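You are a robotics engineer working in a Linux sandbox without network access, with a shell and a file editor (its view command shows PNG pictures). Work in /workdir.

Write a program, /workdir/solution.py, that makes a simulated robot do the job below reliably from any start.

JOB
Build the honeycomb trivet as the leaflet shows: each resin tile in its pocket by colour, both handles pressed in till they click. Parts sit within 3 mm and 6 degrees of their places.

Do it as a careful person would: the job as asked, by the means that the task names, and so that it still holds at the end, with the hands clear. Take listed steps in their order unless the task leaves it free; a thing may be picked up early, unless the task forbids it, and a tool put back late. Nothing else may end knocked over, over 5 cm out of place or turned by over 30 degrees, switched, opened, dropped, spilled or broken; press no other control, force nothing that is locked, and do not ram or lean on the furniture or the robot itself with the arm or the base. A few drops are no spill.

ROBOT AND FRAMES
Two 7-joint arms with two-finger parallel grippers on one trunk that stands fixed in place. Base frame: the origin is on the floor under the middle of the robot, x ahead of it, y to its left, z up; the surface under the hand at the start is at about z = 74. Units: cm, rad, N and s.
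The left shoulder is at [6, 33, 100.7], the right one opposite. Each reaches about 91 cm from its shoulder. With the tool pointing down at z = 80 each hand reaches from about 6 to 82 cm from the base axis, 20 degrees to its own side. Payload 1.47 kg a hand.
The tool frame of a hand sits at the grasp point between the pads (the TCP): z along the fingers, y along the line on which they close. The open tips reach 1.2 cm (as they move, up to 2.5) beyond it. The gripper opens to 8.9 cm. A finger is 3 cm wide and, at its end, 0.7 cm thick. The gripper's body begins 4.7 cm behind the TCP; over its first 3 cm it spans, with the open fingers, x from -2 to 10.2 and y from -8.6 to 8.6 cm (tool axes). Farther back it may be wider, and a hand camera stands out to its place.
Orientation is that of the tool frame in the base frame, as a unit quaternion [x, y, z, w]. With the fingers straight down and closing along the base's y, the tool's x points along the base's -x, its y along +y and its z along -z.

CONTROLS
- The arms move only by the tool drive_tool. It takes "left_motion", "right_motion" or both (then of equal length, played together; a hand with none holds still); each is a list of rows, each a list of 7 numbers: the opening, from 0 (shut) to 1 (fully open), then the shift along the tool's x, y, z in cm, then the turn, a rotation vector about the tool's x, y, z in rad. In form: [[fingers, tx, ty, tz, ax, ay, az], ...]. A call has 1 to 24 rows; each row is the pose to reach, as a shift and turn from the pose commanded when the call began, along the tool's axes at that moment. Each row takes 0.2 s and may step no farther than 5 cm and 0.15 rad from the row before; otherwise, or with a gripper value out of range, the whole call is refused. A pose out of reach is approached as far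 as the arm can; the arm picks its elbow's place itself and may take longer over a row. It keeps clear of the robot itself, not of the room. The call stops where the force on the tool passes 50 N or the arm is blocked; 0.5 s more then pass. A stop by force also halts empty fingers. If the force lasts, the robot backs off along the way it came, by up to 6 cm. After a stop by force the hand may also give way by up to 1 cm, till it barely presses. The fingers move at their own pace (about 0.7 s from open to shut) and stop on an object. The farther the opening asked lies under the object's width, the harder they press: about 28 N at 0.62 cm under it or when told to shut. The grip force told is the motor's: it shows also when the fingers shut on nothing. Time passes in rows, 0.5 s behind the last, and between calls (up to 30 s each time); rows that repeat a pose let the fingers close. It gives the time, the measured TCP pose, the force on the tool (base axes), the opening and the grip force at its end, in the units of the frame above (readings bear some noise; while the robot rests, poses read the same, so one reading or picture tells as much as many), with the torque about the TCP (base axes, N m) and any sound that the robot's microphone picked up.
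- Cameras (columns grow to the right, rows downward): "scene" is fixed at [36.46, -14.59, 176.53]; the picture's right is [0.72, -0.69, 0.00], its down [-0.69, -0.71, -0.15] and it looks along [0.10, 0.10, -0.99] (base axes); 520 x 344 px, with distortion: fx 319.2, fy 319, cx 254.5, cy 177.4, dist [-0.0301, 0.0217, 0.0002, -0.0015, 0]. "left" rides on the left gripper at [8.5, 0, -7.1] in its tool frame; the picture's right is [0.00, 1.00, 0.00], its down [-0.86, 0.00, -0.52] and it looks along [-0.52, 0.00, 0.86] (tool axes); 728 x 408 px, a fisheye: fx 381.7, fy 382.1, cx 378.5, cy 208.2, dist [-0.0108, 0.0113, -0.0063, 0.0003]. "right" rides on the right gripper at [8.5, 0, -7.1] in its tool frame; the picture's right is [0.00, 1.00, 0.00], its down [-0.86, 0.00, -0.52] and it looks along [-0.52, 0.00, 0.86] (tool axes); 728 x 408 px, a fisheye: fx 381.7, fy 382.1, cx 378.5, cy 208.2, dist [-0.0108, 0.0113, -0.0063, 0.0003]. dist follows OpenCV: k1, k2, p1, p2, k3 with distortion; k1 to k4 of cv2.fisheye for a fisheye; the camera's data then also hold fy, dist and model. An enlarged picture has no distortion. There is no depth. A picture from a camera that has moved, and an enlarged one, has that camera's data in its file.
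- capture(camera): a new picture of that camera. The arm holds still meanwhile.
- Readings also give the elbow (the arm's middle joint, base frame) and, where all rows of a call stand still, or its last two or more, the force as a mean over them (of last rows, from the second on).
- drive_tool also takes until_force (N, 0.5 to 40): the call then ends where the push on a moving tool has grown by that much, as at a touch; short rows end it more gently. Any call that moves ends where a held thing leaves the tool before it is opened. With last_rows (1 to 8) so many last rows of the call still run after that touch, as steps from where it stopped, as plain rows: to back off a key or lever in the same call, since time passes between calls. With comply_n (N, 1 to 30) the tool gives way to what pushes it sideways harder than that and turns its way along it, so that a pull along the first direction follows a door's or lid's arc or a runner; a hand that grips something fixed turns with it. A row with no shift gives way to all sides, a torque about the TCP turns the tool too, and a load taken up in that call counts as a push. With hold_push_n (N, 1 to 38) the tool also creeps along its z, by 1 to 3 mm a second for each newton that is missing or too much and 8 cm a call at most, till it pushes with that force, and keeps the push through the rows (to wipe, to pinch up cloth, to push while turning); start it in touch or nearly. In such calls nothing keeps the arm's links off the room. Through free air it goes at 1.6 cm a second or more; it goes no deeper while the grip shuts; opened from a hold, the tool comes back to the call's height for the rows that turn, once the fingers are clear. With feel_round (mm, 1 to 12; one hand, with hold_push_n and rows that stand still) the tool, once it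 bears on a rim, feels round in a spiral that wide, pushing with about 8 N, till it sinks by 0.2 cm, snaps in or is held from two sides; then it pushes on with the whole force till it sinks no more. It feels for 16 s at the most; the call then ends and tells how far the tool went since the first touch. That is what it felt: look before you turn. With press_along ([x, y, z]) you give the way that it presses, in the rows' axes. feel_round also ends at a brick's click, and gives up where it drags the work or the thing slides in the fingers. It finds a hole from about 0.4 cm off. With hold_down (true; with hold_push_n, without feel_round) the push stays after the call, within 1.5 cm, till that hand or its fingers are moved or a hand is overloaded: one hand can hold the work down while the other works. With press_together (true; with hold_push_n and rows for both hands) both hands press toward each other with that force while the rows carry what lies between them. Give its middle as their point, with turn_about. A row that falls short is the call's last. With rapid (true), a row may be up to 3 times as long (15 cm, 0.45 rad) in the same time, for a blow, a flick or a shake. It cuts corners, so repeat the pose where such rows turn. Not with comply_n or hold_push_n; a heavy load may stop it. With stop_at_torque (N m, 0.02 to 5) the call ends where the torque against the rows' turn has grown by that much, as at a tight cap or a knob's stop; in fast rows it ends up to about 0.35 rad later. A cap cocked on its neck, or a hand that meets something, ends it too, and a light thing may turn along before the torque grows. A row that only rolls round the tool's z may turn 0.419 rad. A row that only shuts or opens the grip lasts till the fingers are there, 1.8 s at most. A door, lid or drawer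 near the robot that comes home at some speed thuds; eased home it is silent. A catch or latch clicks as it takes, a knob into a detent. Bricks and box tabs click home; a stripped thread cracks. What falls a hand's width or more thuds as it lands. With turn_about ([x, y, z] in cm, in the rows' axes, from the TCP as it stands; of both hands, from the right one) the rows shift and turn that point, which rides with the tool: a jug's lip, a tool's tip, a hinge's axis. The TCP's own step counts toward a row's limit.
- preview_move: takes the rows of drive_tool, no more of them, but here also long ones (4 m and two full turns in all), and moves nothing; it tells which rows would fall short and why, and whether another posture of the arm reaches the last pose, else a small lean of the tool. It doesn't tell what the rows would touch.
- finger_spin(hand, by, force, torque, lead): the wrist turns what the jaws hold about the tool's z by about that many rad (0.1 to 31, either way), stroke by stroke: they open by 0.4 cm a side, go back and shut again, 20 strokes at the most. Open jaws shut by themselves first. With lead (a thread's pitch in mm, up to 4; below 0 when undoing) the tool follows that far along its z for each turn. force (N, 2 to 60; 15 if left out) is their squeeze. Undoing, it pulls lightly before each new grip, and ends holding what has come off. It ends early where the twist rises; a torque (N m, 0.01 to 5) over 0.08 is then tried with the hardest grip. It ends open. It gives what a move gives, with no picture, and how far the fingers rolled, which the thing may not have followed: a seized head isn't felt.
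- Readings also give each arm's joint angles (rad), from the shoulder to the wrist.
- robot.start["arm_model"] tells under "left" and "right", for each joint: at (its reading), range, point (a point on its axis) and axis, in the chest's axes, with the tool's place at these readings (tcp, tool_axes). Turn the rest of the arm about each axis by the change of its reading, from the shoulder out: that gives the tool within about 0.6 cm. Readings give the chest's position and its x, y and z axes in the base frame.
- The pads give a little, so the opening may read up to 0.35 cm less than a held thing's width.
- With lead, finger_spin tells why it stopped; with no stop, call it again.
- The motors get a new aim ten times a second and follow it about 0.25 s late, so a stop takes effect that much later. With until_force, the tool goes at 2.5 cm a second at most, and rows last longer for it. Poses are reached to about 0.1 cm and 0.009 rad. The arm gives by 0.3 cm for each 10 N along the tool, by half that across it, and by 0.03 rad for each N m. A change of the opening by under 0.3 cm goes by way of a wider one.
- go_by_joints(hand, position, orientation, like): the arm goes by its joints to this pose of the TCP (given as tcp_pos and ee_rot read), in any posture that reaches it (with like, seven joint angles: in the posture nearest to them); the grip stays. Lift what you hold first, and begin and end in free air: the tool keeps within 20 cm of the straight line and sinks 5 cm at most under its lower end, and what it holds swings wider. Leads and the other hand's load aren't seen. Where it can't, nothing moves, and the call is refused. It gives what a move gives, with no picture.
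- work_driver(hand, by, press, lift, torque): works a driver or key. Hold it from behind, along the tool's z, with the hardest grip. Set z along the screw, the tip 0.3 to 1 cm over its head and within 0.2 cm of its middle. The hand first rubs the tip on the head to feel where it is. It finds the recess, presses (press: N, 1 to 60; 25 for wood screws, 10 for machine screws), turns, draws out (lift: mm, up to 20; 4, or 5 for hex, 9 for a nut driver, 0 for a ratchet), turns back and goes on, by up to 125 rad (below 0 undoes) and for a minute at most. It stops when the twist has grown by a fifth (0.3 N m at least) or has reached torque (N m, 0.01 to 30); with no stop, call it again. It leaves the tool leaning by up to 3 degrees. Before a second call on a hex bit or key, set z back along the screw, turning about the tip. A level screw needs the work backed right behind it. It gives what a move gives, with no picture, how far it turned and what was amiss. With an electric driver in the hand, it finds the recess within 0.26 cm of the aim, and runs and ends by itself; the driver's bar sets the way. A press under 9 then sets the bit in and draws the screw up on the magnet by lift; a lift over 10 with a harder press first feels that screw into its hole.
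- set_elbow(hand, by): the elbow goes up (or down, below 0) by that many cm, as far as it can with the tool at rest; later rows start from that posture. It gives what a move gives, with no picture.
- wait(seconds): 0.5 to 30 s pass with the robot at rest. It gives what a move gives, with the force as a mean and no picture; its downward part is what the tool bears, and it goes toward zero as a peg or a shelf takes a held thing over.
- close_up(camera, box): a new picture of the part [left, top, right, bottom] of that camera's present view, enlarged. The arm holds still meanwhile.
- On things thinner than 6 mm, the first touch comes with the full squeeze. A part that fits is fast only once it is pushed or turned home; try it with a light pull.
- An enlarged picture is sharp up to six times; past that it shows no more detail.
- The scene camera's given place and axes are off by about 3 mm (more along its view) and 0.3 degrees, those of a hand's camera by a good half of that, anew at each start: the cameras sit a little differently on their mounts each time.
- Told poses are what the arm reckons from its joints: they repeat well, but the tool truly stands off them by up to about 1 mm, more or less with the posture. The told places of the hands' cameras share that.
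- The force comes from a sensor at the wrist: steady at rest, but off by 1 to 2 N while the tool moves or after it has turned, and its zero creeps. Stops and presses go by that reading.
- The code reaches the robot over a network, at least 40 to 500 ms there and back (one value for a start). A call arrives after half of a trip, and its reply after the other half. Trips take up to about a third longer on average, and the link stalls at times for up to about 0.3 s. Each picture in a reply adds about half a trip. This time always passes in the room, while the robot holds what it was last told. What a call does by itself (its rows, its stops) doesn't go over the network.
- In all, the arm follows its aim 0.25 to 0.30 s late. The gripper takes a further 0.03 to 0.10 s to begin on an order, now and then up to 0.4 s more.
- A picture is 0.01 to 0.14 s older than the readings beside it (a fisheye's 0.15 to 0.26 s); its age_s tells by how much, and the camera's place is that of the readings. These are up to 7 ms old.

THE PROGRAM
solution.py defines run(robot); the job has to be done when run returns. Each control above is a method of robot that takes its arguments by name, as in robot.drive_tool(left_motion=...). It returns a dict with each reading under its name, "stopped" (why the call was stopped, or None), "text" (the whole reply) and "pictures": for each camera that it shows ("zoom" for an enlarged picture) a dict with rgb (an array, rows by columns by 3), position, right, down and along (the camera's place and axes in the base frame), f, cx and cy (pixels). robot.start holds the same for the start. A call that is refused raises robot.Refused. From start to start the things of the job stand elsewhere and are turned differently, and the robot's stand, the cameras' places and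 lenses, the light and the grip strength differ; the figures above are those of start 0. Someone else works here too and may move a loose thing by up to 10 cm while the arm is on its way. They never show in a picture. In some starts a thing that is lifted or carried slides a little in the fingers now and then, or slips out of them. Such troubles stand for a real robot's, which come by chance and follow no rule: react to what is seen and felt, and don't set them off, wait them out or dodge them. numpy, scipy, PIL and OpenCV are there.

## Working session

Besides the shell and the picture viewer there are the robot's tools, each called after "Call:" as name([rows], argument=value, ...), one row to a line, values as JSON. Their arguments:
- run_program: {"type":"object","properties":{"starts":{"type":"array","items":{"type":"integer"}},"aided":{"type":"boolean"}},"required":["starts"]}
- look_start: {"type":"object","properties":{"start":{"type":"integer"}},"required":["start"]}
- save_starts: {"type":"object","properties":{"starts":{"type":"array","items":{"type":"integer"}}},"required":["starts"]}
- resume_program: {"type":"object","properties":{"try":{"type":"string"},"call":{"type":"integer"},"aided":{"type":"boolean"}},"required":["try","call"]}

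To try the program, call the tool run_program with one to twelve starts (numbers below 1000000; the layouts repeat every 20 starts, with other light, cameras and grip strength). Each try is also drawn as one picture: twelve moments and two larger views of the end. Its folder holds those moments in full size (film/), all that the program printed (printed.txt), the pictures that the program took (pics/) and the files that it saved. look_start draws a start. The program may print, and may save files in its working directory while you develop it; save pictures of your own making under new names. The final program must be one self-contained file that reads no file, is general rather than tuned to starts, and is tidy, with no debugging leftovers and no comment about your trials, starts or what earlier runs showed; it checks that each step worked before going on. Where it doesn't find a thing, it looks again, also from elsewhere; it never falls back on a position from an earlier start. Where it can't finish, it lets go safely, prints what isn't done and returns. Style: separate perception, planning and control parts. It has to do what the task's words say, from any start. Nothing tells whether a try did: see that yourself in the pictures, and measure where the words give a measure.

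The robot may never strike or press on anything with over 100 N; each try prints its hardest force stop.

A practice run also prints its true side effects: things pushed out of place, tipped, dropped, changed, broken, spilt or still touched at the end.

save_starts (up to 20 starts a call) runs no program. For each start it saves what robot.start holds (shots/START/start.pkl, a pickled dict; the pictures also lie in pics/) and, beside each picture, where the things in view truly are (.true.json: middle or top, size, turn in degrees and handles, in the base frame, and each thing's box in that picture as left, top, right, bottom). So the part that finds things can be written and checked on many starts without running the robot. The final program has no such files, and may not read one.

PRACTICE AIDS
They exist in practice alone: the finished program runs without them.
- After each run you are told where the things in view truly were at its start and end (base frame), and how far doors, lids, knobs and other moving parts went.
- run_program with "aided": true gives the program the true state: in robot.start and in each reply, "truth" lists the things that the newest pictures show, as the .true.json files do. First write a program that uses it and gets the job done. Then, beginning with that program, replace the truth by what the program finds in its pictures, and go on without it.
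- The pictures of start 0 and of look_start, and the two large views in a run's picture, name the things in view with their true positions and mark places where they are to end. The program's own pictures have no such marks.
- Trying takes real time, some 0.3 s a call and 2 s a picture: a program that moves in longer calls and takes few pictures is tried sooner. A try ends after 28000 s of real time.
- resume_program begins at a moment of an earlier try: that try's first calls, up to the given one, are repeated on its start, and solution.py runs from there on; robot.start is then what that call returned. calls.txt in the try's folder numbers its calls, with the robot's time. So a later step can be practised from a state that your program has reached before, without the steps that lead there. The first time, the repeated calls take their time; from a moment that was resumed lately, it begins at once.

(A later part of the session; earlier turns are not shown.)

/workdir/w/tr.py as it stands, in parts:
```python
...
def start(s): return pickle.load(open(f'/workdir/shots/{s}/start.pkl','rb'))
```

View /workdir/w/h.png

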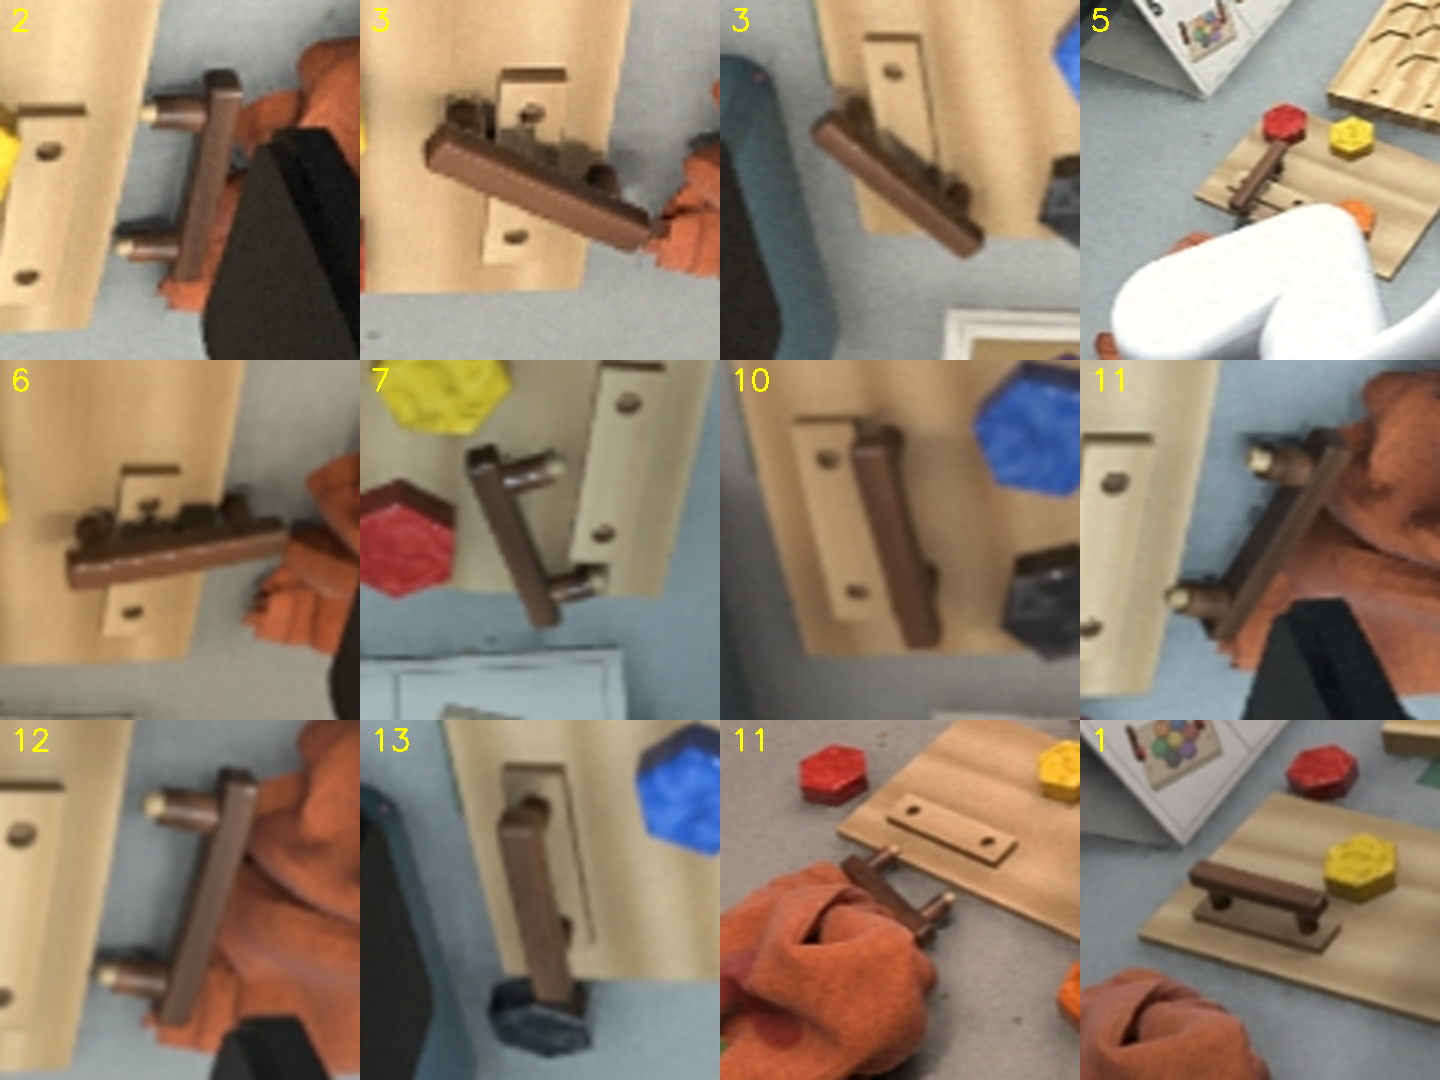

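```bash
cd /workdir; cat > w/base.py <<'E'
import math, pickle, time
import cv2
import numpy as np
from scipy.spatial.transform import Rotation as Rot

DOWN = np.diag([-1.0, 1.0, -1.0])
def rz(a): return Rot.from_rotvec([0,0,a]).as_matrix()
def rv(v): return Rot.from_rotvec(v).as_matrix()
def tool(yaw=0.0, pitch=0.0): return rz(yaw) @ DOWN @ rv([0,pitch,0])
class Arm:
    def __init__(s, robot, side):
        s.robot, s.side = robot, side
        s.read(robot.start); s.grip = 1.0
    def read(s, r):
        s.last = r
        s.p = np.array(r[s.side+'_tcp_pos']); s.R = Rot.from_quat(r[s.side+'_ee_rot']).as_matrix()
        s.f = np.array(r[s.side+'_force']); s.opening = r[s.side+'_opening']
    def rows(s, p, R, step=4.5, n=None):
        d = s.R.T @ (np.array(p)-s.p); w = Rot.from_matrix(s.R.T@R).as_rotvec()
        n = n or max(1, math.ceil(max(np.linalg.norm(d)/step, np.linalg.norm(w)/0.14)))
        return [[s.grip, *(d*i/n).tolist(), *(w*i/n).tolist()] for i in range(1,n+1)]
    def drive(s, rows, **k):
        r = s.robot.drive_tool(**{s.side+'_motion': rows}, **k); s.read(r); return r
    def go(s, p, R=None, step=4.5, **k):
        R = s.R if R is None else R
        while True:
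            rows = s.rows(p, R, step)
            r = s.drive(rows[:24], **k)
            if len(rows) <= 24 or r['stopped']: return r
    def fingers(s, g):
        s.grip = g
        return s.drive([[g,0,0,0,0,0,0]])
def save(name, r):
    pickle.dump(r, open(name+'.pkl','wb'))
E
cat w/base.py > solution.py; cat >> solution.py <<'E'
def run(robot):
    L, R = Arm(robot,'left'), Arm(robot,'right')
    r = robot.close_up(camera='scene', box=[270,15,485,222]); print(r['text']); print({k:v for k,v in r['pictures']['zoom'].items() if k!='rgb'}, r['pictures']['zoom']['rgb'].shape, list(r.keys()))
    r = robot.close_up(camera='scene', box=[300,40,400,120])
    r = robot.close_up(camera='scene', box=[360,60,480,150])
    r = robot.close_up(camera='scene', box=[275,85,375,175])
    r = robot.close_up(camera='scene', box=[160,30,260,140])
    r = L.go([62,-3,92], tool(0,0)); print(r['text'], list(r['pictures']))
    r = robot.capture(camera='left'); save('a',r); print(r['text'])
    r = robot.close_up(camera='left', box=[200,0,560,260]); save('b',r); print(r['text'],r['pictures']['zoom']['rgb'].shape)
    r = robot.close_up(camera='left', box=[0,0,728,408]); save('c',r); print(r['text'],r['pictures']['zoom']['rgb'].shape)
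    r = L.go([64,20,86], tool(0,0)); print(r['text'])
    r = robot.capture(camera='left'); save('d',r)
    r = L.fingers(0.5); print(r['text'])
    r = robot.capture(camera='left'); save('e',r)
    print(robot.preview_move(left_motion=[[1,-30,0,0,0,0,0],[1,0,0,0,0,0,2.5]]))
    print(r.get('truth'))
E
```

```text
(no output)
```

Call:
run_program(starts=[3], aided=true)

```text
start 3: the program ran to its end; ended at 8 s after 14 calls; force stops 0; side effects: none; picture: runs/002_start3/film.png
truly, at the start (base frame, cm): trivet base middle [56.9, -6.6, 75.3], turned -19.0 degrees; red resin tile middle [71.0, 13.2, 75.9], turned -90.0 degrees; blue resin tile middle [62.1, -23.8, 75.9], turned -67.0 degrees; orange resin tile middle [43.3, 25.6, 75.0], turned 19.0 degrees; green resin tile middle [52.0, 12.6, 75.9], turned -113.0 degrees; black resin tile middle [71.0, -25.2, 75.9], turned -107.0 degrees; purple resin tile middle [42.6, -27.3, 75.0], turned -178.0 degrees; yellow resin tile middle [63.3, 13.1, 75.9], turned -79.0 degrees; walnut handle middle [65.3, 22.3, 76.8], turned 149.0 degrees; walnut handle middle [68.4, -34.0, 76.8], turned 130.0 degrees; four-tile board middle [62.3, 17.5, 74.9], turned -90.0 degrees; orange t-shirt middle [65.3, 38.3, 77.1], its own corners (two of the hem, then the upper outer ends) [[62.0, 37.3, 74.7], [64.9, 36.8, 74.1], [71.5, 29.9, 74.1], [62.9, 48.2, 74.2]], the middle of its top edge [70.0, 41.0, 74.2], 21% lying open; three-tile board middle [62.3, -29.5, 74.9], turned -90.0 degrees
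truly, at the end (base frame, cm): trivet base middle [56.9, -6.6, 75.3], turned -19.0 degrees; red resin tile middle [71.0, 13.2, 75.9], turned -90.0 degrees; blue resin tile middle [62.1, -23.8, 75.9], turned -67.0 degrees; orange resin tile middle [43.3, 25.6, 75.0], turned 19.0 degrees; green resin tile middle [52.0, 12.6, 75.9], turned -113.0 degrees; black resin tile middle [71.0, -25.2, 75.9], turned -107.0 degrees; purple resin tile middle [42.6, -27.3, 75.0], turned -178.0 degrees; yellow resin tile middle [63.3, 13.1, 75.9], turned -79.0 degrees; walnut handle middle [65.3, 22.3, 76.8], turned 149.0 degrees; walnut handle middle [68.4, -34.0, 76.8], turned 130.0 degrees; four-tile board middle [62.3, 17.5, 74.9], turned -90.0 degrees; orange t-shirt middle [65.3, 38.3, 77.1], its own corners (two of the hem, then the upper outer ends) [[62.0, 37.3, 74.7], [64.9, 36.8, 74.1], [71.5, 29.9, 74.1], [62.9, 48.2, 74.2]], the middle of its top edge [70.0, 41.0, 74.2], 21% lying open; jig jaw middle [62.5, 57.4, 74.6], turned -90.0 degrees; clamp knob middle [70.0, 57.0, 75.0], turned 90.0 degrees; jig jaw middle [54.2, 56.7, 74.6], turned 90.0 degrees; three-tile board middle [62.3, -29.5, 74.9], turned -90.0 degrees
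tile board', 'centre': [62.3, -29.5, 74.9], 'size': [16.0, 25.0, 1.8], 'yaw': -90.0, 'tilt': 0, 'foot_top_z': [74.0, 75.8]}], 'pictures': {}}
[{'name': 'trivet base', 'centre': [56.9, -6.6, 75.3], 'size': [25.0, 17.5, 2.6], 'yaw': -19.0, 'tilt': 0, 'foot_top_z': [74.0, 76.6]}, {'name': 'red resin tile', 'centre': [71.0, 13.2, 75.9], 'size': [4.8, 5.5, 2.0], 'yaw': -90.0, 'tilt': 0, 'foot_top_z': [74.9, 76.9]}, {'name': 'blue resin tile', 'centre': [62.1, -23.8, 75.9], 'size': [4.8, 5.5, 2.0], 'yaw': -67.0, 'tilt': 0, 'foot_top_z': [74.9, 76.9]}, {'name': 'orange resin tile', 'centre': [43.3, 25.6, 75.0], 'size': [4.8, 5.5, 2.0], 'yaw': 19.0, 'tilt': 0, 'foot_top_z': [74.0, 76.0]}, {'name': 'green resin tile', 'centre': [52.0, 12.6, 75.9], 'size': [4.8, 5.5, 2.0], 'yaw': -113.0, 'tilt': 0, 'foot_top_z': [74.9, 76.9]}, {'name': 'black resin tile', 'centre': [71.0, -25.2, 75.9], 'size': [4.8, 5.5, 2.0], 'yaw': -107.0, 'tilt': 0, 'foot_top_z': [74.9, 76.9]}, {'name': 'purple resin tile', 'centre': [42.6, -27.3, 75.0], 'size': [4.8, 5.5, 2.0], 'yaw': -178.0, 'tilt': 0, 'foot_top_z': [74.0, 76.0]}, {'name': 'yellow resin tile', 'centre': [63.3, 13.1, 75.9], 'size': [4.8, 5.5, 2.0], 'yaw': -79.0, 'tilt': 0, 'foot_top_z': [74.9, 76.9]}, {'name': 'walnut handle', 'centre': [65.3, 22.3, 76.8], 'size': [1.6, 10.0, 3.8], 'yaw': 149.0, 'tilt': 0, 'foot_top_z': [74.9, 78.7]}, {'name': 'walnut handle', 'centre': [68.4, -34.0, 76.8], 'size': [1.6, 10.0, 3.8], 'yaw': 130.0, 'tilt': 0, 'foot_top_z': [74.9, 78.7]}, {'name': 'four-tile board', 'centre': [62.3, 17.5, 74.9], 'size': [16.0, 25.0, 1.8], 'yaw': -90.0, 'tilt': 0, 'foot_top_z': [74.0, 75.8]}, {'name': 'orange t-shirt', 'centre': [65.3, 38.3, 77.1], 'corners': [[56.3, 36.4, 78.8], [72.9, 28.1, 74.2], [74.5, 43.7, 74.6], [59.1, 47.4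, 74.7]], 'top_z': 85.1, 'own_corners': [[62.0, 37.3, 74.7], [64.9, 36.8, 74.1], [71.5, 29.9, 74.1], [62.9, 48.2, 74.2]], 'lies_open': 0.21, 'neck': [70.0, 41.0, 74.2]}, {'name': 'jig jaw', 'centre': [62.5, 57.4, 74.6], 'size': [9.1, 5.2, 1.2], 'yaw': -90.0, 'tilt': 0, 'foot_top_z': [74.0, 75.2]}, {'name': 'clamp knob', 'centre': [70.0, 57.0, 75.0], 'size': [3.2, 3.2, 2.0], 'yaw': 90.0, 'tilt': 0, 'foot_top_z': [74.0, 76.0]}, {'name': 'jig jaw', 'centre': [54.2, 56.7, 74.6], 'size': [9.1, 5.2, 1.2], 'yaw': 90.0, 'tilt': 0, 'foot_top_z': [74.0, 75.2]}, {'name': 'three-tile board', 'centre': [62.3, -29.5, 74.9], 'size': [16.0, 25.0, 1.8], 'yaw': -90.0, 'tilt': 0, 'foot_top_z': [74.0, 75.8]}]
```

```bash
cd /workdir/runs/002_start3; ls . pics film; cut -c1-400 printed.txt | head -90; cat calls.txt | cut -c1-200
```

```text
.:
a.pkl
b.pkl
c.pkl
calls.txt
d.pkl
e.pkl
film
film.png
pics
printed.txt
solution.py

film:
00_0s.png
01_0s.png
02_0s.png
03_7s.png
04_7s.png
05_7s.png
06_7s.png
07_7s.png
08_7s.png
09_8s.png
10_8s.png
11_8s.png

pics:
000_left.json
000_left.png
000_right.json
000_right.png
000_scene.json
000_scene.png
001_zoom.json
001_zoom.png
002_zoom.json
002_zoom.png
003_zoom.json
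003_zoom.png
004_zoom.json
004_zoom.png
005_zoom.json
005_zoom.png
007_left.json
007_left.png
008_zoom.json
008_zoom.png
009_zoom.json
009_zoom.png
012_left.json
012_left.png
014_left.json
014_left.png
1.66 times; it has an f, cx and cy of its own
{'position': array([ 15.53, -70.28, 140.24]), 'right': array([ 0.7994, -0.6008,  0.    ]), 'down': array([-0.3755, -0.4996, -0.7807]), 'along': array([ 0.469 ,  0.6241, -0.6249]), 'f': 754.4, 'cx': 71.0, 'cy': 272.0, 'age_s': 0.07} (347, 520, 3) ['stopped', 'text', '1.66 times; it has an f, cx and cy of its own', 'truth', 'pictures']
t: 3.5
left_tcp_pos: [61.99, -3.01, 92.13]
left_ee_rot: [0.0, 1.0, 0.0, 0.0]
left_force: [0.1, -0.1, -0.1]
left_moment: [0.0, 0.03, -0.01]
left_opening: 8.87
left_grip_force: 0.1
left_joint angles: [0.656, 0.759, -0.147, 1.086, 0.103, 1.304, -2.618]
left_elbow: [25.39, 19.01, 118.4]
right_tcp_pos: [41.16, -21.14, 109.43]
right_ee_rot: [-0.001, 1.0, 0.0, 0.0]
right_force: [-0.1, -0.1, -0.1]
right_moment: [0.03, -0.02, 0.0]
right_opening: 8.87
right_grip_force: 0.0
right_joint angles: [1.384, -0.567, -0.771, 2.016, -0.386, 1.555, -2.44]
right_elbow: [7.3, -45.99, 127.39]
left joints allow a turn about the tool's z of: [0.524, -5.934]
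chest position: [0.01, -0.01, 100.7]
chest axes: [[1.0, 0.0, 0.0], [0.0, 1.0, 0.0], [0.0, 0.0, 1.0]] []
taken
1.65 times; it has an f, cx and cy of its own (728, 728, 3)
0.44 times; it has an f, cx and cy of its own (728, 728, 3)
t: 6.7
left_tcp_pos: [64.06, 19.92, 85.94]
left_ee_rot: [0.0, 1.0, 0.0, 0.0]
left_force: [0.0, -0.1, -0.2]
left_moment: [0.0, 0.02, 0.0]
left_opening: 8.87
left_grip_force: 0.0
left_joint angles: [0.424, 0.538, -0.246, 1.641, 0.15, 0.983, -3.014]
left_elbow: [24.18, 26.18, 123.29]
right_tcp_pos: [41.15, -21.14, 109.43]
right_ee_rot: [-0.001, 1.0, 0.0, 0.0]
right_force: [0.0, 0.1, -0.1]
right_moment: [-0.01, -0.01, 0.0]
right_opening: 8.87
right_grip_force: 0.1
right_joint angles: [1.384, -0.567, -0.771, 2.016, -0.386, 1.555, -2.44]
right_elbow: [7.3, -45.99, 127.39]
left joints allow a turn about the tool's z of: [0.175, -6.283]
chest position: [0.01, -0.01, 100.7]
chest axes: [[1.0, 0.0, 0.0], [0.0, 1.0, 0.0], [0.0, 0.0, 1.0]]
t: 8.1
left_tcp_pos: [64.05, 19.93, 85.9]
left_ee_rot: [0.0, 1.0, 0.0, 0.0]
left_force: [-0.1, 0.2, -0.1]
left_mean force: [0.0, 0.03, -0.11]
left_moment: [-0.03, 0.0, -0.01]
left_opening: 4.4
left_grip_force: 0.0
left_joint angles: [0.424, 0.538, -0.246, 1.641, 0.15, 0.981, -3.014]
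left_elbow: [24.18, 26.18, 123.29]
right_tcp_pos: [41.16, -21.14, 109.43]
right_ee_rot: [-0.001, 1.0, 0.0, 0.0]
right_force: [0.0, 0.0, -0.1]
right_mean force: [0.0, 0.01, -0.1]
right_moment: [0.01, 0.0, 0.0]
right_opening: 8.87
right_grip_force: 0.0
right_joint angles: [1.384, -0.567, -0.771, 2.016, -0.386, 1.555, -2.44]
right_elbow: [7.3, -45.99, 127.39]
left joints allow a turn about the tool's z of: [0.175, -6.283]
chest position: [0.01, -0.01, 100.7]
chest axes: [[1.0, 0.0, 0.0], [0.0, 1.0, 0.0], [0.0, 0.0, 1.0]]
{'stopped': None, 'text': 'left hand would fall short: row 1, 2 (row 1: the arm is stretched; short by 17.5 cm and 0.0 rad; another posture of the arm reaches the last pose)', 'left hand would fall short': 'row 1, 2 (row 1: the arm is stretched; short by 17.5 cm and 0.0 rad; another posture of the arm reaches the last pose)', 'truth': [{'name': 'trivet base', 'centre': [56.9, -6.6, 75.3], 'size': 
[{'name': 'trivet base', 'centre': [56.9, -6.6, 75.3], 'size': [25.0, 17.5, 2.6], 'yaw': -19.0, 'tilt': 0, 'foot_top_z': [74.0, 76.6]}, {'name': 'red resin tile', 'centre': [71.0, 13.2, 75.9], 'size': [4.8, 5.5, 2.0], 'yaw': -90.0, 'tilt': 0, 'foot_top_z': [74.9, 76.9]}, {'name': 'blue resin tile', 'centre': [62.1, -23.8, 75.9], 'size': [4.8, 5.5, 2.0], 'yaw': -67.0, 'tilt': 0, 'foot_top_z': [74.9
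1 0.1 s close_up
2 0.2 s close_up
3 0.4 s close_up
4 0.5 s close_up
5 0.7 s close_up
6 3.5 s drive_tool
7 3.6 s capture
8 3.8 s close_up
9 4.0 s close_up
10 6.7 s drive_tool
11 6.8 s capture
12 8.1 s drive_tool
13 8.2 s capture
14 8.3 s preview_move
```

```bash
cd /workdir; cat > w/mont.py <<'E'
import sys,cv2,numpy as np
def mont(ims,cols,out,w=None):
    ims=[cv2.imread(i) if isinstance(i,str) else i for i in ims]
    if w: ims=[cv2.resize(i,(w,int(i.shape[0]*w/i.shape[1])),interpolation=cv2.INTER_AREA) for i in ims]
    W=max(i.shape[1] for i in ims); rows=[]
    for k in range(0,len(ims),cols):
        g=ims[k:k+cols]; H=max(i.shape[0] for i in g); r=np.zeros((H,W*cols,3),np.uint8)
        for j,i in enumerate(g): r[:i.shape[0],j*W:j*W+i.shape[1]]=i
        rows.append(r)
    cv2.imwrite(out,np.vstack(rows))
if __name__=='__main__':
    mont(sys.argv[3:],int(sys.argv[1]),'/workdir/w/m.png',int(sys.argv[2]))
E
cd runs/002_start3/pics; python3 /workdir/w/mont.py 2 0 002_zoom.png 003_zoom.png 004_zoom.png 005_zoom.png 008_zoom.png 009_zoom.png 007_left.png 014_left.png; cat 008_zoom.json 009_zoom.json 007_left.json
```

```text
{"position": [53.39, -3.08, 99.31], "right": [-0.0007, 1.0, 0.0008], "down": [0.8559, 0.0002, 0.5171], "along": [0.5171, 0.001, -0.8559], "f": 630.1, "cx": 360.2, "cy": 527.8, "age_s": 0.226}{"position": [53.39, -3.08, 99.31], "right": [-0.0007, 1.0, 0.0009], "down": [0.8559, 0.0002, 0.517], "along": [0.517, 0.001, -0.8559], "f": 169.7, "cx": 363.9, "cy": 363.9, "age_s": 0.252}{"position": [53.39, -3.08, 99.31], "right": [-0.0007, 1.0, 0.0008], "down": [0.8559, 0.0002, 0.5171], "along": [0.5171, 0.001, -0.8559], "f": 381.7, "cx": 378.5, "cy": 208.2, "fy": 382.1, "dist": [-0.0108, 0.0113, -0.0063, 0.0003], "model": "fisheye", "age_s": 0.233}
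```

View /workdir/w/m.png

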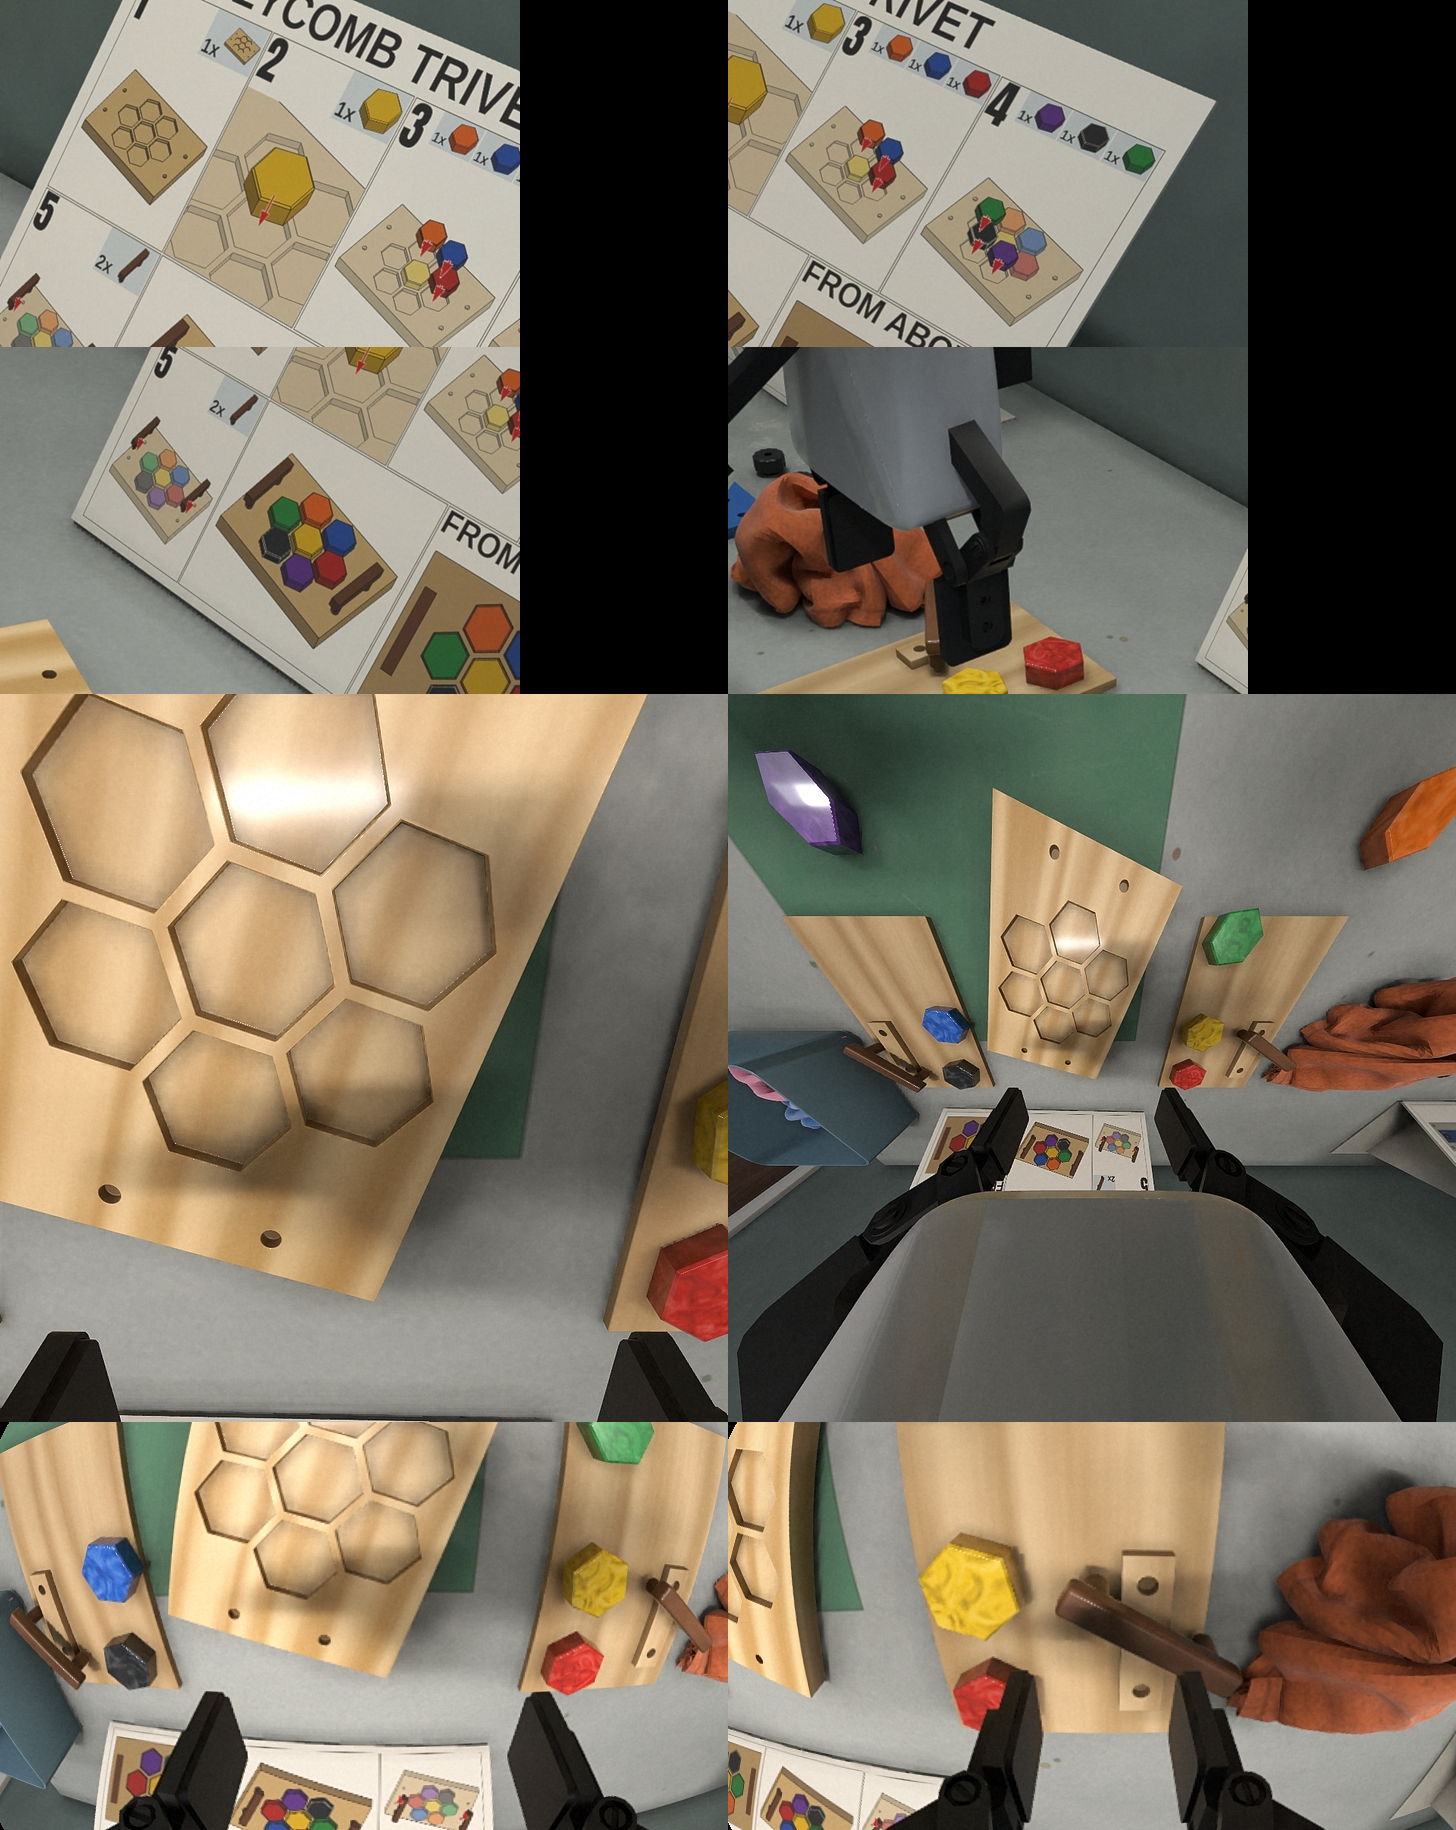

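```bash
cd /workdir; cat >> w/base.py <<'E'
class Cam:
    def __init__(s, d):
        s.d = d; s.rgb = d.get('rgb'); s.p = np.array(d['position'],float)
        s.R = np.array([d['right'], d['down'], d['along']],float).T
        s.f, s.fy, s.c = d['f'], d.get('fy', d['f']), np.array([d['cx'], d['cy']])
        s.model, s.k = d.get('model'), d.get('dist')
    def project(s, P):
        q = (np.asarray(P,float)-s.p) @ s.R
        xy = q[...,:2]/np.maximum(q[...,2:],1e-3)
        r = np.linalg.norm(xy,axis=-1,keepdims=True)+1e-12
        if s.model=='fisheye':
            t=np.arctan(r); k=s.k; xy = xy*t*(1+k[0]*t**2+k[1]*t**4+k[2]*t**6+k[3]*t**8)/r
        elif s.model=='radial':
            k=s.k; xy = xy*(1+k[0]*r**2+k[1]*r**4)
        return xy*[s.f,s.fy]+s.c
    def back(s, uv, z):
        xy=(np.asarray(uv,float)-s.c)/[s.f,s.fy]
        d=np.concatenate([xy,np.ones(xy.shape[:-1]+(1,))],-1)@s.R.T
        return s.p+d*((z-s.p[2])/d[...,2:])
def handcam(robot, arm):
    st=robot.start; d=dict(st['pictures'][arm.side]); c=Cam(d)
    R0=Rot.from_quat(st[arm.side+'_ee_rot']).as_matrix(); p0=np.array(st[arm.side+'_tcp_pos'])
    c.p=arm.p+arm.R@R0.T@(c.p-p0); c.R=arm.R@R0.T@c.R
    return c
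def zoom(robot, name, cam, P, rad):
    u=cam.project(P); h=cam.f*rad/np.linalg.norm(P-cam.p); H,W=cam.rgb.shape[:2]
    box=[max(0,u[0]-h),max(0,u[1]-h),min(W,u[0]+h),min(H,u[1]+h)]
    return robot.close_up(camera=name, box=[int(b) for b in box])
def thing(r,name,k=0): return [t for t in r['truth'] if name in t['name']][k]
E
cat w/base.py > solution.py; cat >> solution.py <<'E'
def run(robot):
    L, R = Arm(robot,'left'), Arm(robot,'right')
    sc=Cam(robot.start['pictures']['scene'])
    log=[]
    def shot(tag,name,P,rad):
        r=zoom(robot,name,sc if name=='scene' else handcam(robot,L),np.array(P,float),rad)
        log.append((tag,r['pictures']['zoom'],L.p.copy(),L.R.copy(),L.opening,r.get('truth')))
    def show(tag,rads=(4,)):
        P=np.array([46.,26.,108.]); v=P-sc.p; v/=np.linalg.norm(v)
        h=np.cross(v,[0,0,1]); h/=np.linalg.norm(h); z=np.cross(v,h)
        L.go(P,tool(0.6))
        for k,x in enumerate((v,-h)):
            Rr=np.array([x,np.cross(z,x),z]).T
            r=L.go(P,Rr); L.go(P,Rr)
            for rad in rads: shot(f'{tag}{k}','scene',L.p+L.R[:,2]*(6-rad),rad)
        L.go(P,tool(0.6))
    b=thing(robot.start,'trivet base'); c=np.array(b['centre'])+[0,0,1.3]
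    for yaw,h in ((0,24),(1.5,24),(0.7,12),(0.0,5)):
        Rr=tool(yaw); L.go(c+[0,0,h]+Rr[:,0]*((h+7.1)*0.42-8.5),Rr); robot.wait(seconds=.5)
        shot('base','left',c,min(15,h*0.7+1))
    L.go([45,10,95],tool(0.5))
    show('open',(12,))
    t=thing(robot.start,'green'); c=np.array(t['centre']); yaw=math.radians(t['yaw']%60)
    L.grip=0.75
    L.go(c+[0,0,8],tool(yaw)); shot('tile','left',c,4)
    L.go(c+[0,0,2.2],tool(yaw),step=2); shot('tile','left',c,4)
    r=L.fingers(0); print(r['text'][:300]); shot('tile','left',c,4)
    L.go(c+[0,0,12]); shot('tileheld','left',L.p-[0,0,2],4)
    show('tile',(4,12))
    L.go(c+[0,0,6],tool(yaw)); r=L.go(c+[0,0,1.5],step=0.4,until_force=3); print(r['text'])
    L.fingers(0.75); L.go(c+[0,0,14])
    t=thing(robot.start,'handle'); c=np.array(t['centre'])
    L.grip=0.4
    L.go(c+[0,0,10],tool(1.57));shot('handle','left',c,7)
    L.go(c+[0,0,10],tool(0));shot('handle','left',c,7)
    r=L.go(c+[0,0,2.8],tool(0),step=2); print(r['text'][:400])
    r=L.fingers(0); print(r['text'][:300])
    r=L.go(c+[0,0,16],step=2); print(r['text'][:300]); shot('handleheld','left',L.p-[2,0,2],6)
    show('handle',(4,12))
    L.go(c+[0,0,6],tool(0)); r=L.go(c+[0,0,2],step=0.4,until_force=3); print(r['text'])
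    L.fingers(0.4); L.go(c+[0,0,14])
    save('log',log)
E
```

```text
(no output)
```

Call:
run_program(starts=[1], aided=true)

```text
start 1: the program ran to its end; ended at 95 s after 65 calls; force stops 1, the hardest at 58 N; side effects: none; picture: runs/003_start1/film.png
truly, at the start (base frame, cm): trivet base middle [53.8, -4.0, 75.3], turned -170.0 degrees; red resin tile middle [67.2, 11.5, 75.0], turned 8.0 degrees; blue resin tile middle [49.1, -22.4, 75.9], turned -10.0 degrees; orange resin tile middle [37.1, 29.7, 75.0], turned 15.0 degrees; green resin tile middle [35.9, 16.0, 75.0], turned -97.0 degrees; black resin tile middle [66.0, -20.2, 75.9], turned -107.0 degrees; purple resin tile middle [34.3, -22.3, 75.0], turned 19.0 degrees; yellow resin tile middle [58.0, 20.9, 75.9], turned 146.0 degrees; walnut handle middle [61.8, 27.0, 77.1], turned -90.0 degrees; walnut handle middle [61.8, -29.0, 77.1], turned -90.0 degrees; three-tile board middle [57.3, -24.5, 74.9], turned -90.0 degrees; four-tile board middle [57.3, 22.5, 74.9], turned -90.0 degrees; orange t-shirt middle [60.3, 43.3, 77.1], its own corners (two of the hem, then the upper outer ends) [[57.0, 42.3, 74.7], [59.9, 41.8, 74.1], [66.5, 34.9, 74.1], [57.9, 53.2, 74.2]], the middle of its top edge [65.0, 46.0, 74.2], 21% lying open; pink polishing cloth middle [64.7, -45.2, 76.5], its own corners [[67.6, -55.1, 74.7], [58.9, -51.0, 74.7], [59.2, -35.9, 75.1], [67.1, -39.1, 74.5]], 30% lying open
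truly, at the end (base frame, cm): trivet base middle [53.8, -4.0, 75.3], turned -170.0 degrees; red resin tile middle [67.2, 11.5, 75.0], turned 8.0 degrees; blue resin tile middle [49.1, -22.4, 75.9], turned -10.0 degrees; orange resin tile middle [37.1, 29.7, 75.0], turned 15.0 degrees; green resin tile middle [35.9, 16.0, 75.0], turned -103.0 degrees; black resin tile middle [66.0, -20.2, 75.9], turned -107.0 degrees; purple resin tile middle [34.3, -22.3, 75.0], turned 19.0 degrees; yellow resin tile middle [58.0, 20.9, 75.9], turned 146.0 degrees; walnut handle middle [54.9, 52.2, 75.4], turned -60.0 degrees; walnut handle middle [61.8, -29.0, 77.1], turned -90.0 degrees; four-tile board middle [57.3, 22.5, 74.9], turned -90.0 degrees; orange t-shirt middle [60.3, 43.3, 77.1], its own corners (two of the hem, then the upper outer ends) [[57.0, 42.3, 74.6], [59.9, 41.8, 74.1], [66.5, 34.9, 74.1], [58.0, 53.0, 74.1]], the middle of its top edge [65.0, 46.0, 74.2], 21% lying open; three-tile board middle [57.3, -24.5, 74.9], turned -90.0 degrees; trivet leaflet middle [84.4, 2.0, 87.3], turned -84.0 degrees; clamp knob middle [65.0, 62.0, 75.0], turned 90.0 degrees; jig jaw middle [57.5, 62.4, 74.6], turned -90.0 degrees
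8, -2.241]
left_elbow: [10.69, 29.99, 129.9]
right_tcp_pos: [43.97, -21.37, 102.29]
right_ee_rot: [0.059, 0.997, 0.034, -0.022]
right_force: [0.2, 0.0, -0.3]
right_moment: [0.01, 0.03, 0.0]
right_opening: 8.87
right_grip_force: 0.1
right_joint angles: [1.393, -0.496, -0.944, 2.133, -0.326, 1.328, -2.433]
right_elbow: [8.22, -44.81, 127.91]
left joints allow a turn about the tool's z of: [0.698, -5.236]
chest position: [0.0, 0.02, 100.7]
chest axes: [[1.0, 0.0, 0.0], [0.0, 1.0, -0.0001], [0.0, 0.0001, 1.0]]
stops so far: 1, the hardest at 58 N
stopped in row 12 (left hand): the force on the tool changed by as much as was asked; the commanded pose now lies on the row's line, as far along as the tool got
t: 68.1
left_tcp_pos: [61.81, 27.1, 79.84]
left_ee_rot: [-0.002, 1.0, -0.001, 0.0]
left_force: [0.5, 0.3, -0.3]
left_moment: [-0.03, 0.07, -0.01]
left_opening: 3.6
left_grip_force: 0.0
left_joint angles: [0.171, 0.518, -0.073, 1.85, 0.054, 0.775, -3.07]
left_elbow: [24.8, 30.1, 123.6]
right_tcp_pos: [43.97, -21.38, 102.29]
right_ee_rot: [0.059, 0.997, 0.034, -0.022]
right_force: [-0.1, 0.0, -0.3]

t: 69.4
left_tcp_pos: [61.8, 27.07, 79.83]
left_ee_rot: [-0.002, 1.0, -0.001, 0.0]
left_force: [0.2, -0.3, -0.3]
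left_mean force: [0.2, -0.3, -0.32]
left_moment: [0.03, 0.02, 0.0]
left_opening: 1.59
left_grip_force: 27.8
left_joint angles: [0.171, 0.518, -0.073, 1.85, 0.056, 0.775, -3.07]
left_elbow
t: 71.5
left_tcp_pos: [61.78, 26.97, 93.11]
left_ee_rot: [-0.002, 1.0, -0.002, 0.0]
left_force: [0.0, -0.2, -0.6]
left_moment: [0.04, -0.01, 0.01]
left_opening: 1.59
left_grip_force: 28.0
left_joint angles: [0.157, 0.333, -0.059, 1.716, 0.024, 1.094, -3.047]
left_elbow: [20.39, 31.01, 126.71]
right_
t: 92.3
left_tcp_pos: [61.76, 27.0, 79.07]
left_ee_rot: [0.001, 1.0, 0.0, -0.002]
left_force: [-0.1, 0.0, 0.1]
left_moment: [0.0, 0.0, 0.01]
left_opening: 0.0
left_grip_force: 23.0
left_joint angles: [0.15, 0.532, -0.047, 1.852, 0.035, 0.763, -3.06]
left_elbow: [25.18, 30.29, 123.28]
right_tcp_pos: [43.97, -21.38, 102.29]
right_ee_rot: [0.059, 0.997, 0.034, -0.022]
right_force: [-0.3, 0.1, 0.0]
right_moment: [-0.01, -0.04, -0.01]
right_opening: 8.87
right_grip_force: 0.0
right_joint angles: [1.391, -0.496, -0.944, 2.135, -0.326, 1.328, -2.433]
right_elbow: [8.22, -44.81, 127.91]
left joints allow a turn about the tool's z of: [0.524, -6.283]
chest position: [0.0, 0.01, 100.7]
chest axes: [[1.0, 0.0, 0.0], [0.0, 1.0, 0.0], [0.0, 0.0, 1.0]]
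stops so far: 1, the hardest at 58 N
```

```bash
cd /workdir/runs/003_start1; cat calls.txt | cut -c1-200 | tr '\n' ';'; grep -v -E "right_|chest|elbow" printed.txt | head -30; cd pics; ls *zoom.png | wc -l; python3 /workdir/w/mont.py 5 310 *zoom.png
```

```text
1 1.6 s drive_tool;2 2.8 s wait;3 2.9 s close_up;4 5.3 s drive_tool;5 6.4 s wait;6 6.6 s close_up;7 8.1 s drive_tool;8 9.2 s wait;9 9.4 s close_up;10 11.3 s drive_tool;11 12.5 s wait;12 12.6 s close_up;13 14.6 s drive_tool;14 16.2 s drive_tool;15 19.3 s drive_tool;16 20.2 s drive_tool;17 20.3 s close_up;18 23.5 s drive_tool;19 24.4 s drive_tool;20 24.5 s close_up;21 29.8 s drive_tool;22 31.9 s drive_tool;23 32.0 s close_up;24 33.4 s drive_tool;25 33.6 s close_up;26 35.2 s drive_tool;27 35.4 s close_up;28 36.8 s drive_tool;29 36.9 s close_up;30 38.9 s drive_tool;31 41.9 s drive_tool;32 42.8 s drive_tool;33 42.9 s close_up;34 43.1 s close_up;35 46.3 s drive_tool;36 47.2 s drive_tool;37 47.3 s close_up;38 47.5 s close_up;39 52.9 s drive_tool;40 55.0 s drive_tool;41 58.0 s drive_tool;42 59.1 s drive_tool;43 60.4 s drive_tool;44 62.8 s drive_tool;45 63.0 s close_up;46 66.3 s drive_tool;47 66.5 s close_up;48 68.1 s drive_tool;49 69.4 s drive_tool;50 71.5 s drive_tool;51 71.6 s close_up;52 73.5 s drive_tool;53 76.6 s drive_tool;54 77.5 s drive_tool;55 77.6 s close_up;56 77.8 s close_up;57 81.1 s drive_tool;58 82.0 s drive_tool;59 82.1 s close_up;60 82.3 s close_up;61 87.5 s drive_tool;62 89.7 s drive_tool;63 92.3 s drive_tool;64 93.6 s drive_tool;65 94.9 s drive_tool;t: 35.2
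left_tcp_pos: [35.93, 16.04, 77.25]
left_ee_rot: [-0.197, 0.98, -0.002, 0.002]
left_force: [-0.6, 0.4, 3.0]
left_mean force: [-0.43, 0.4, 2.16]
left_moment: [-0.02, 0.01, -0.01]
left_opening: 5.51
left_grip_force: 28.0
left_joint angles: [0.948, 0.012, -0.431, 2.707, 0.014, 0.419, -2.239]
le
t: 58.0
left_tcp_pos: [35.89, 16.01, 77.28]
left_ee_rot: [-0.197, 0.98, 0.001, 0.001]
left_force: [0.1, -0.4, 0.5]
left_moment: [0.01, 0.0, 0.0]
left_opening: 5.51
left_grip_force: 27.2
left_joint angles: [1.251, 0.016, -0.731, 2.704, 0.019, 0.428, -2.241]
left joints allow a turn about the tool's z of: [0.698, -5.236]
stops so far: 1, the hardest at 58 N
stopped in row 12 (left hand): the force on the tool changed by as much as was asked; the commanded pose now lies on the row's line, as far along as the tool got
t: 68.1
left_tcp_pos: [61.81, 27.1, 79.84]
left_ee_rot: [-0.002, 1.0, -0.001, 0.0]
left_force: [0.5, 0.3, -0.3]
left_moment: [-0.03, 0.07, -0.01]
left_opening: 3.6
left_grip_force: 0.0
left_joint angles: [0.171, 0.518, -0.073, 1.85, 0.054, 0.775, -3.07]

21
```

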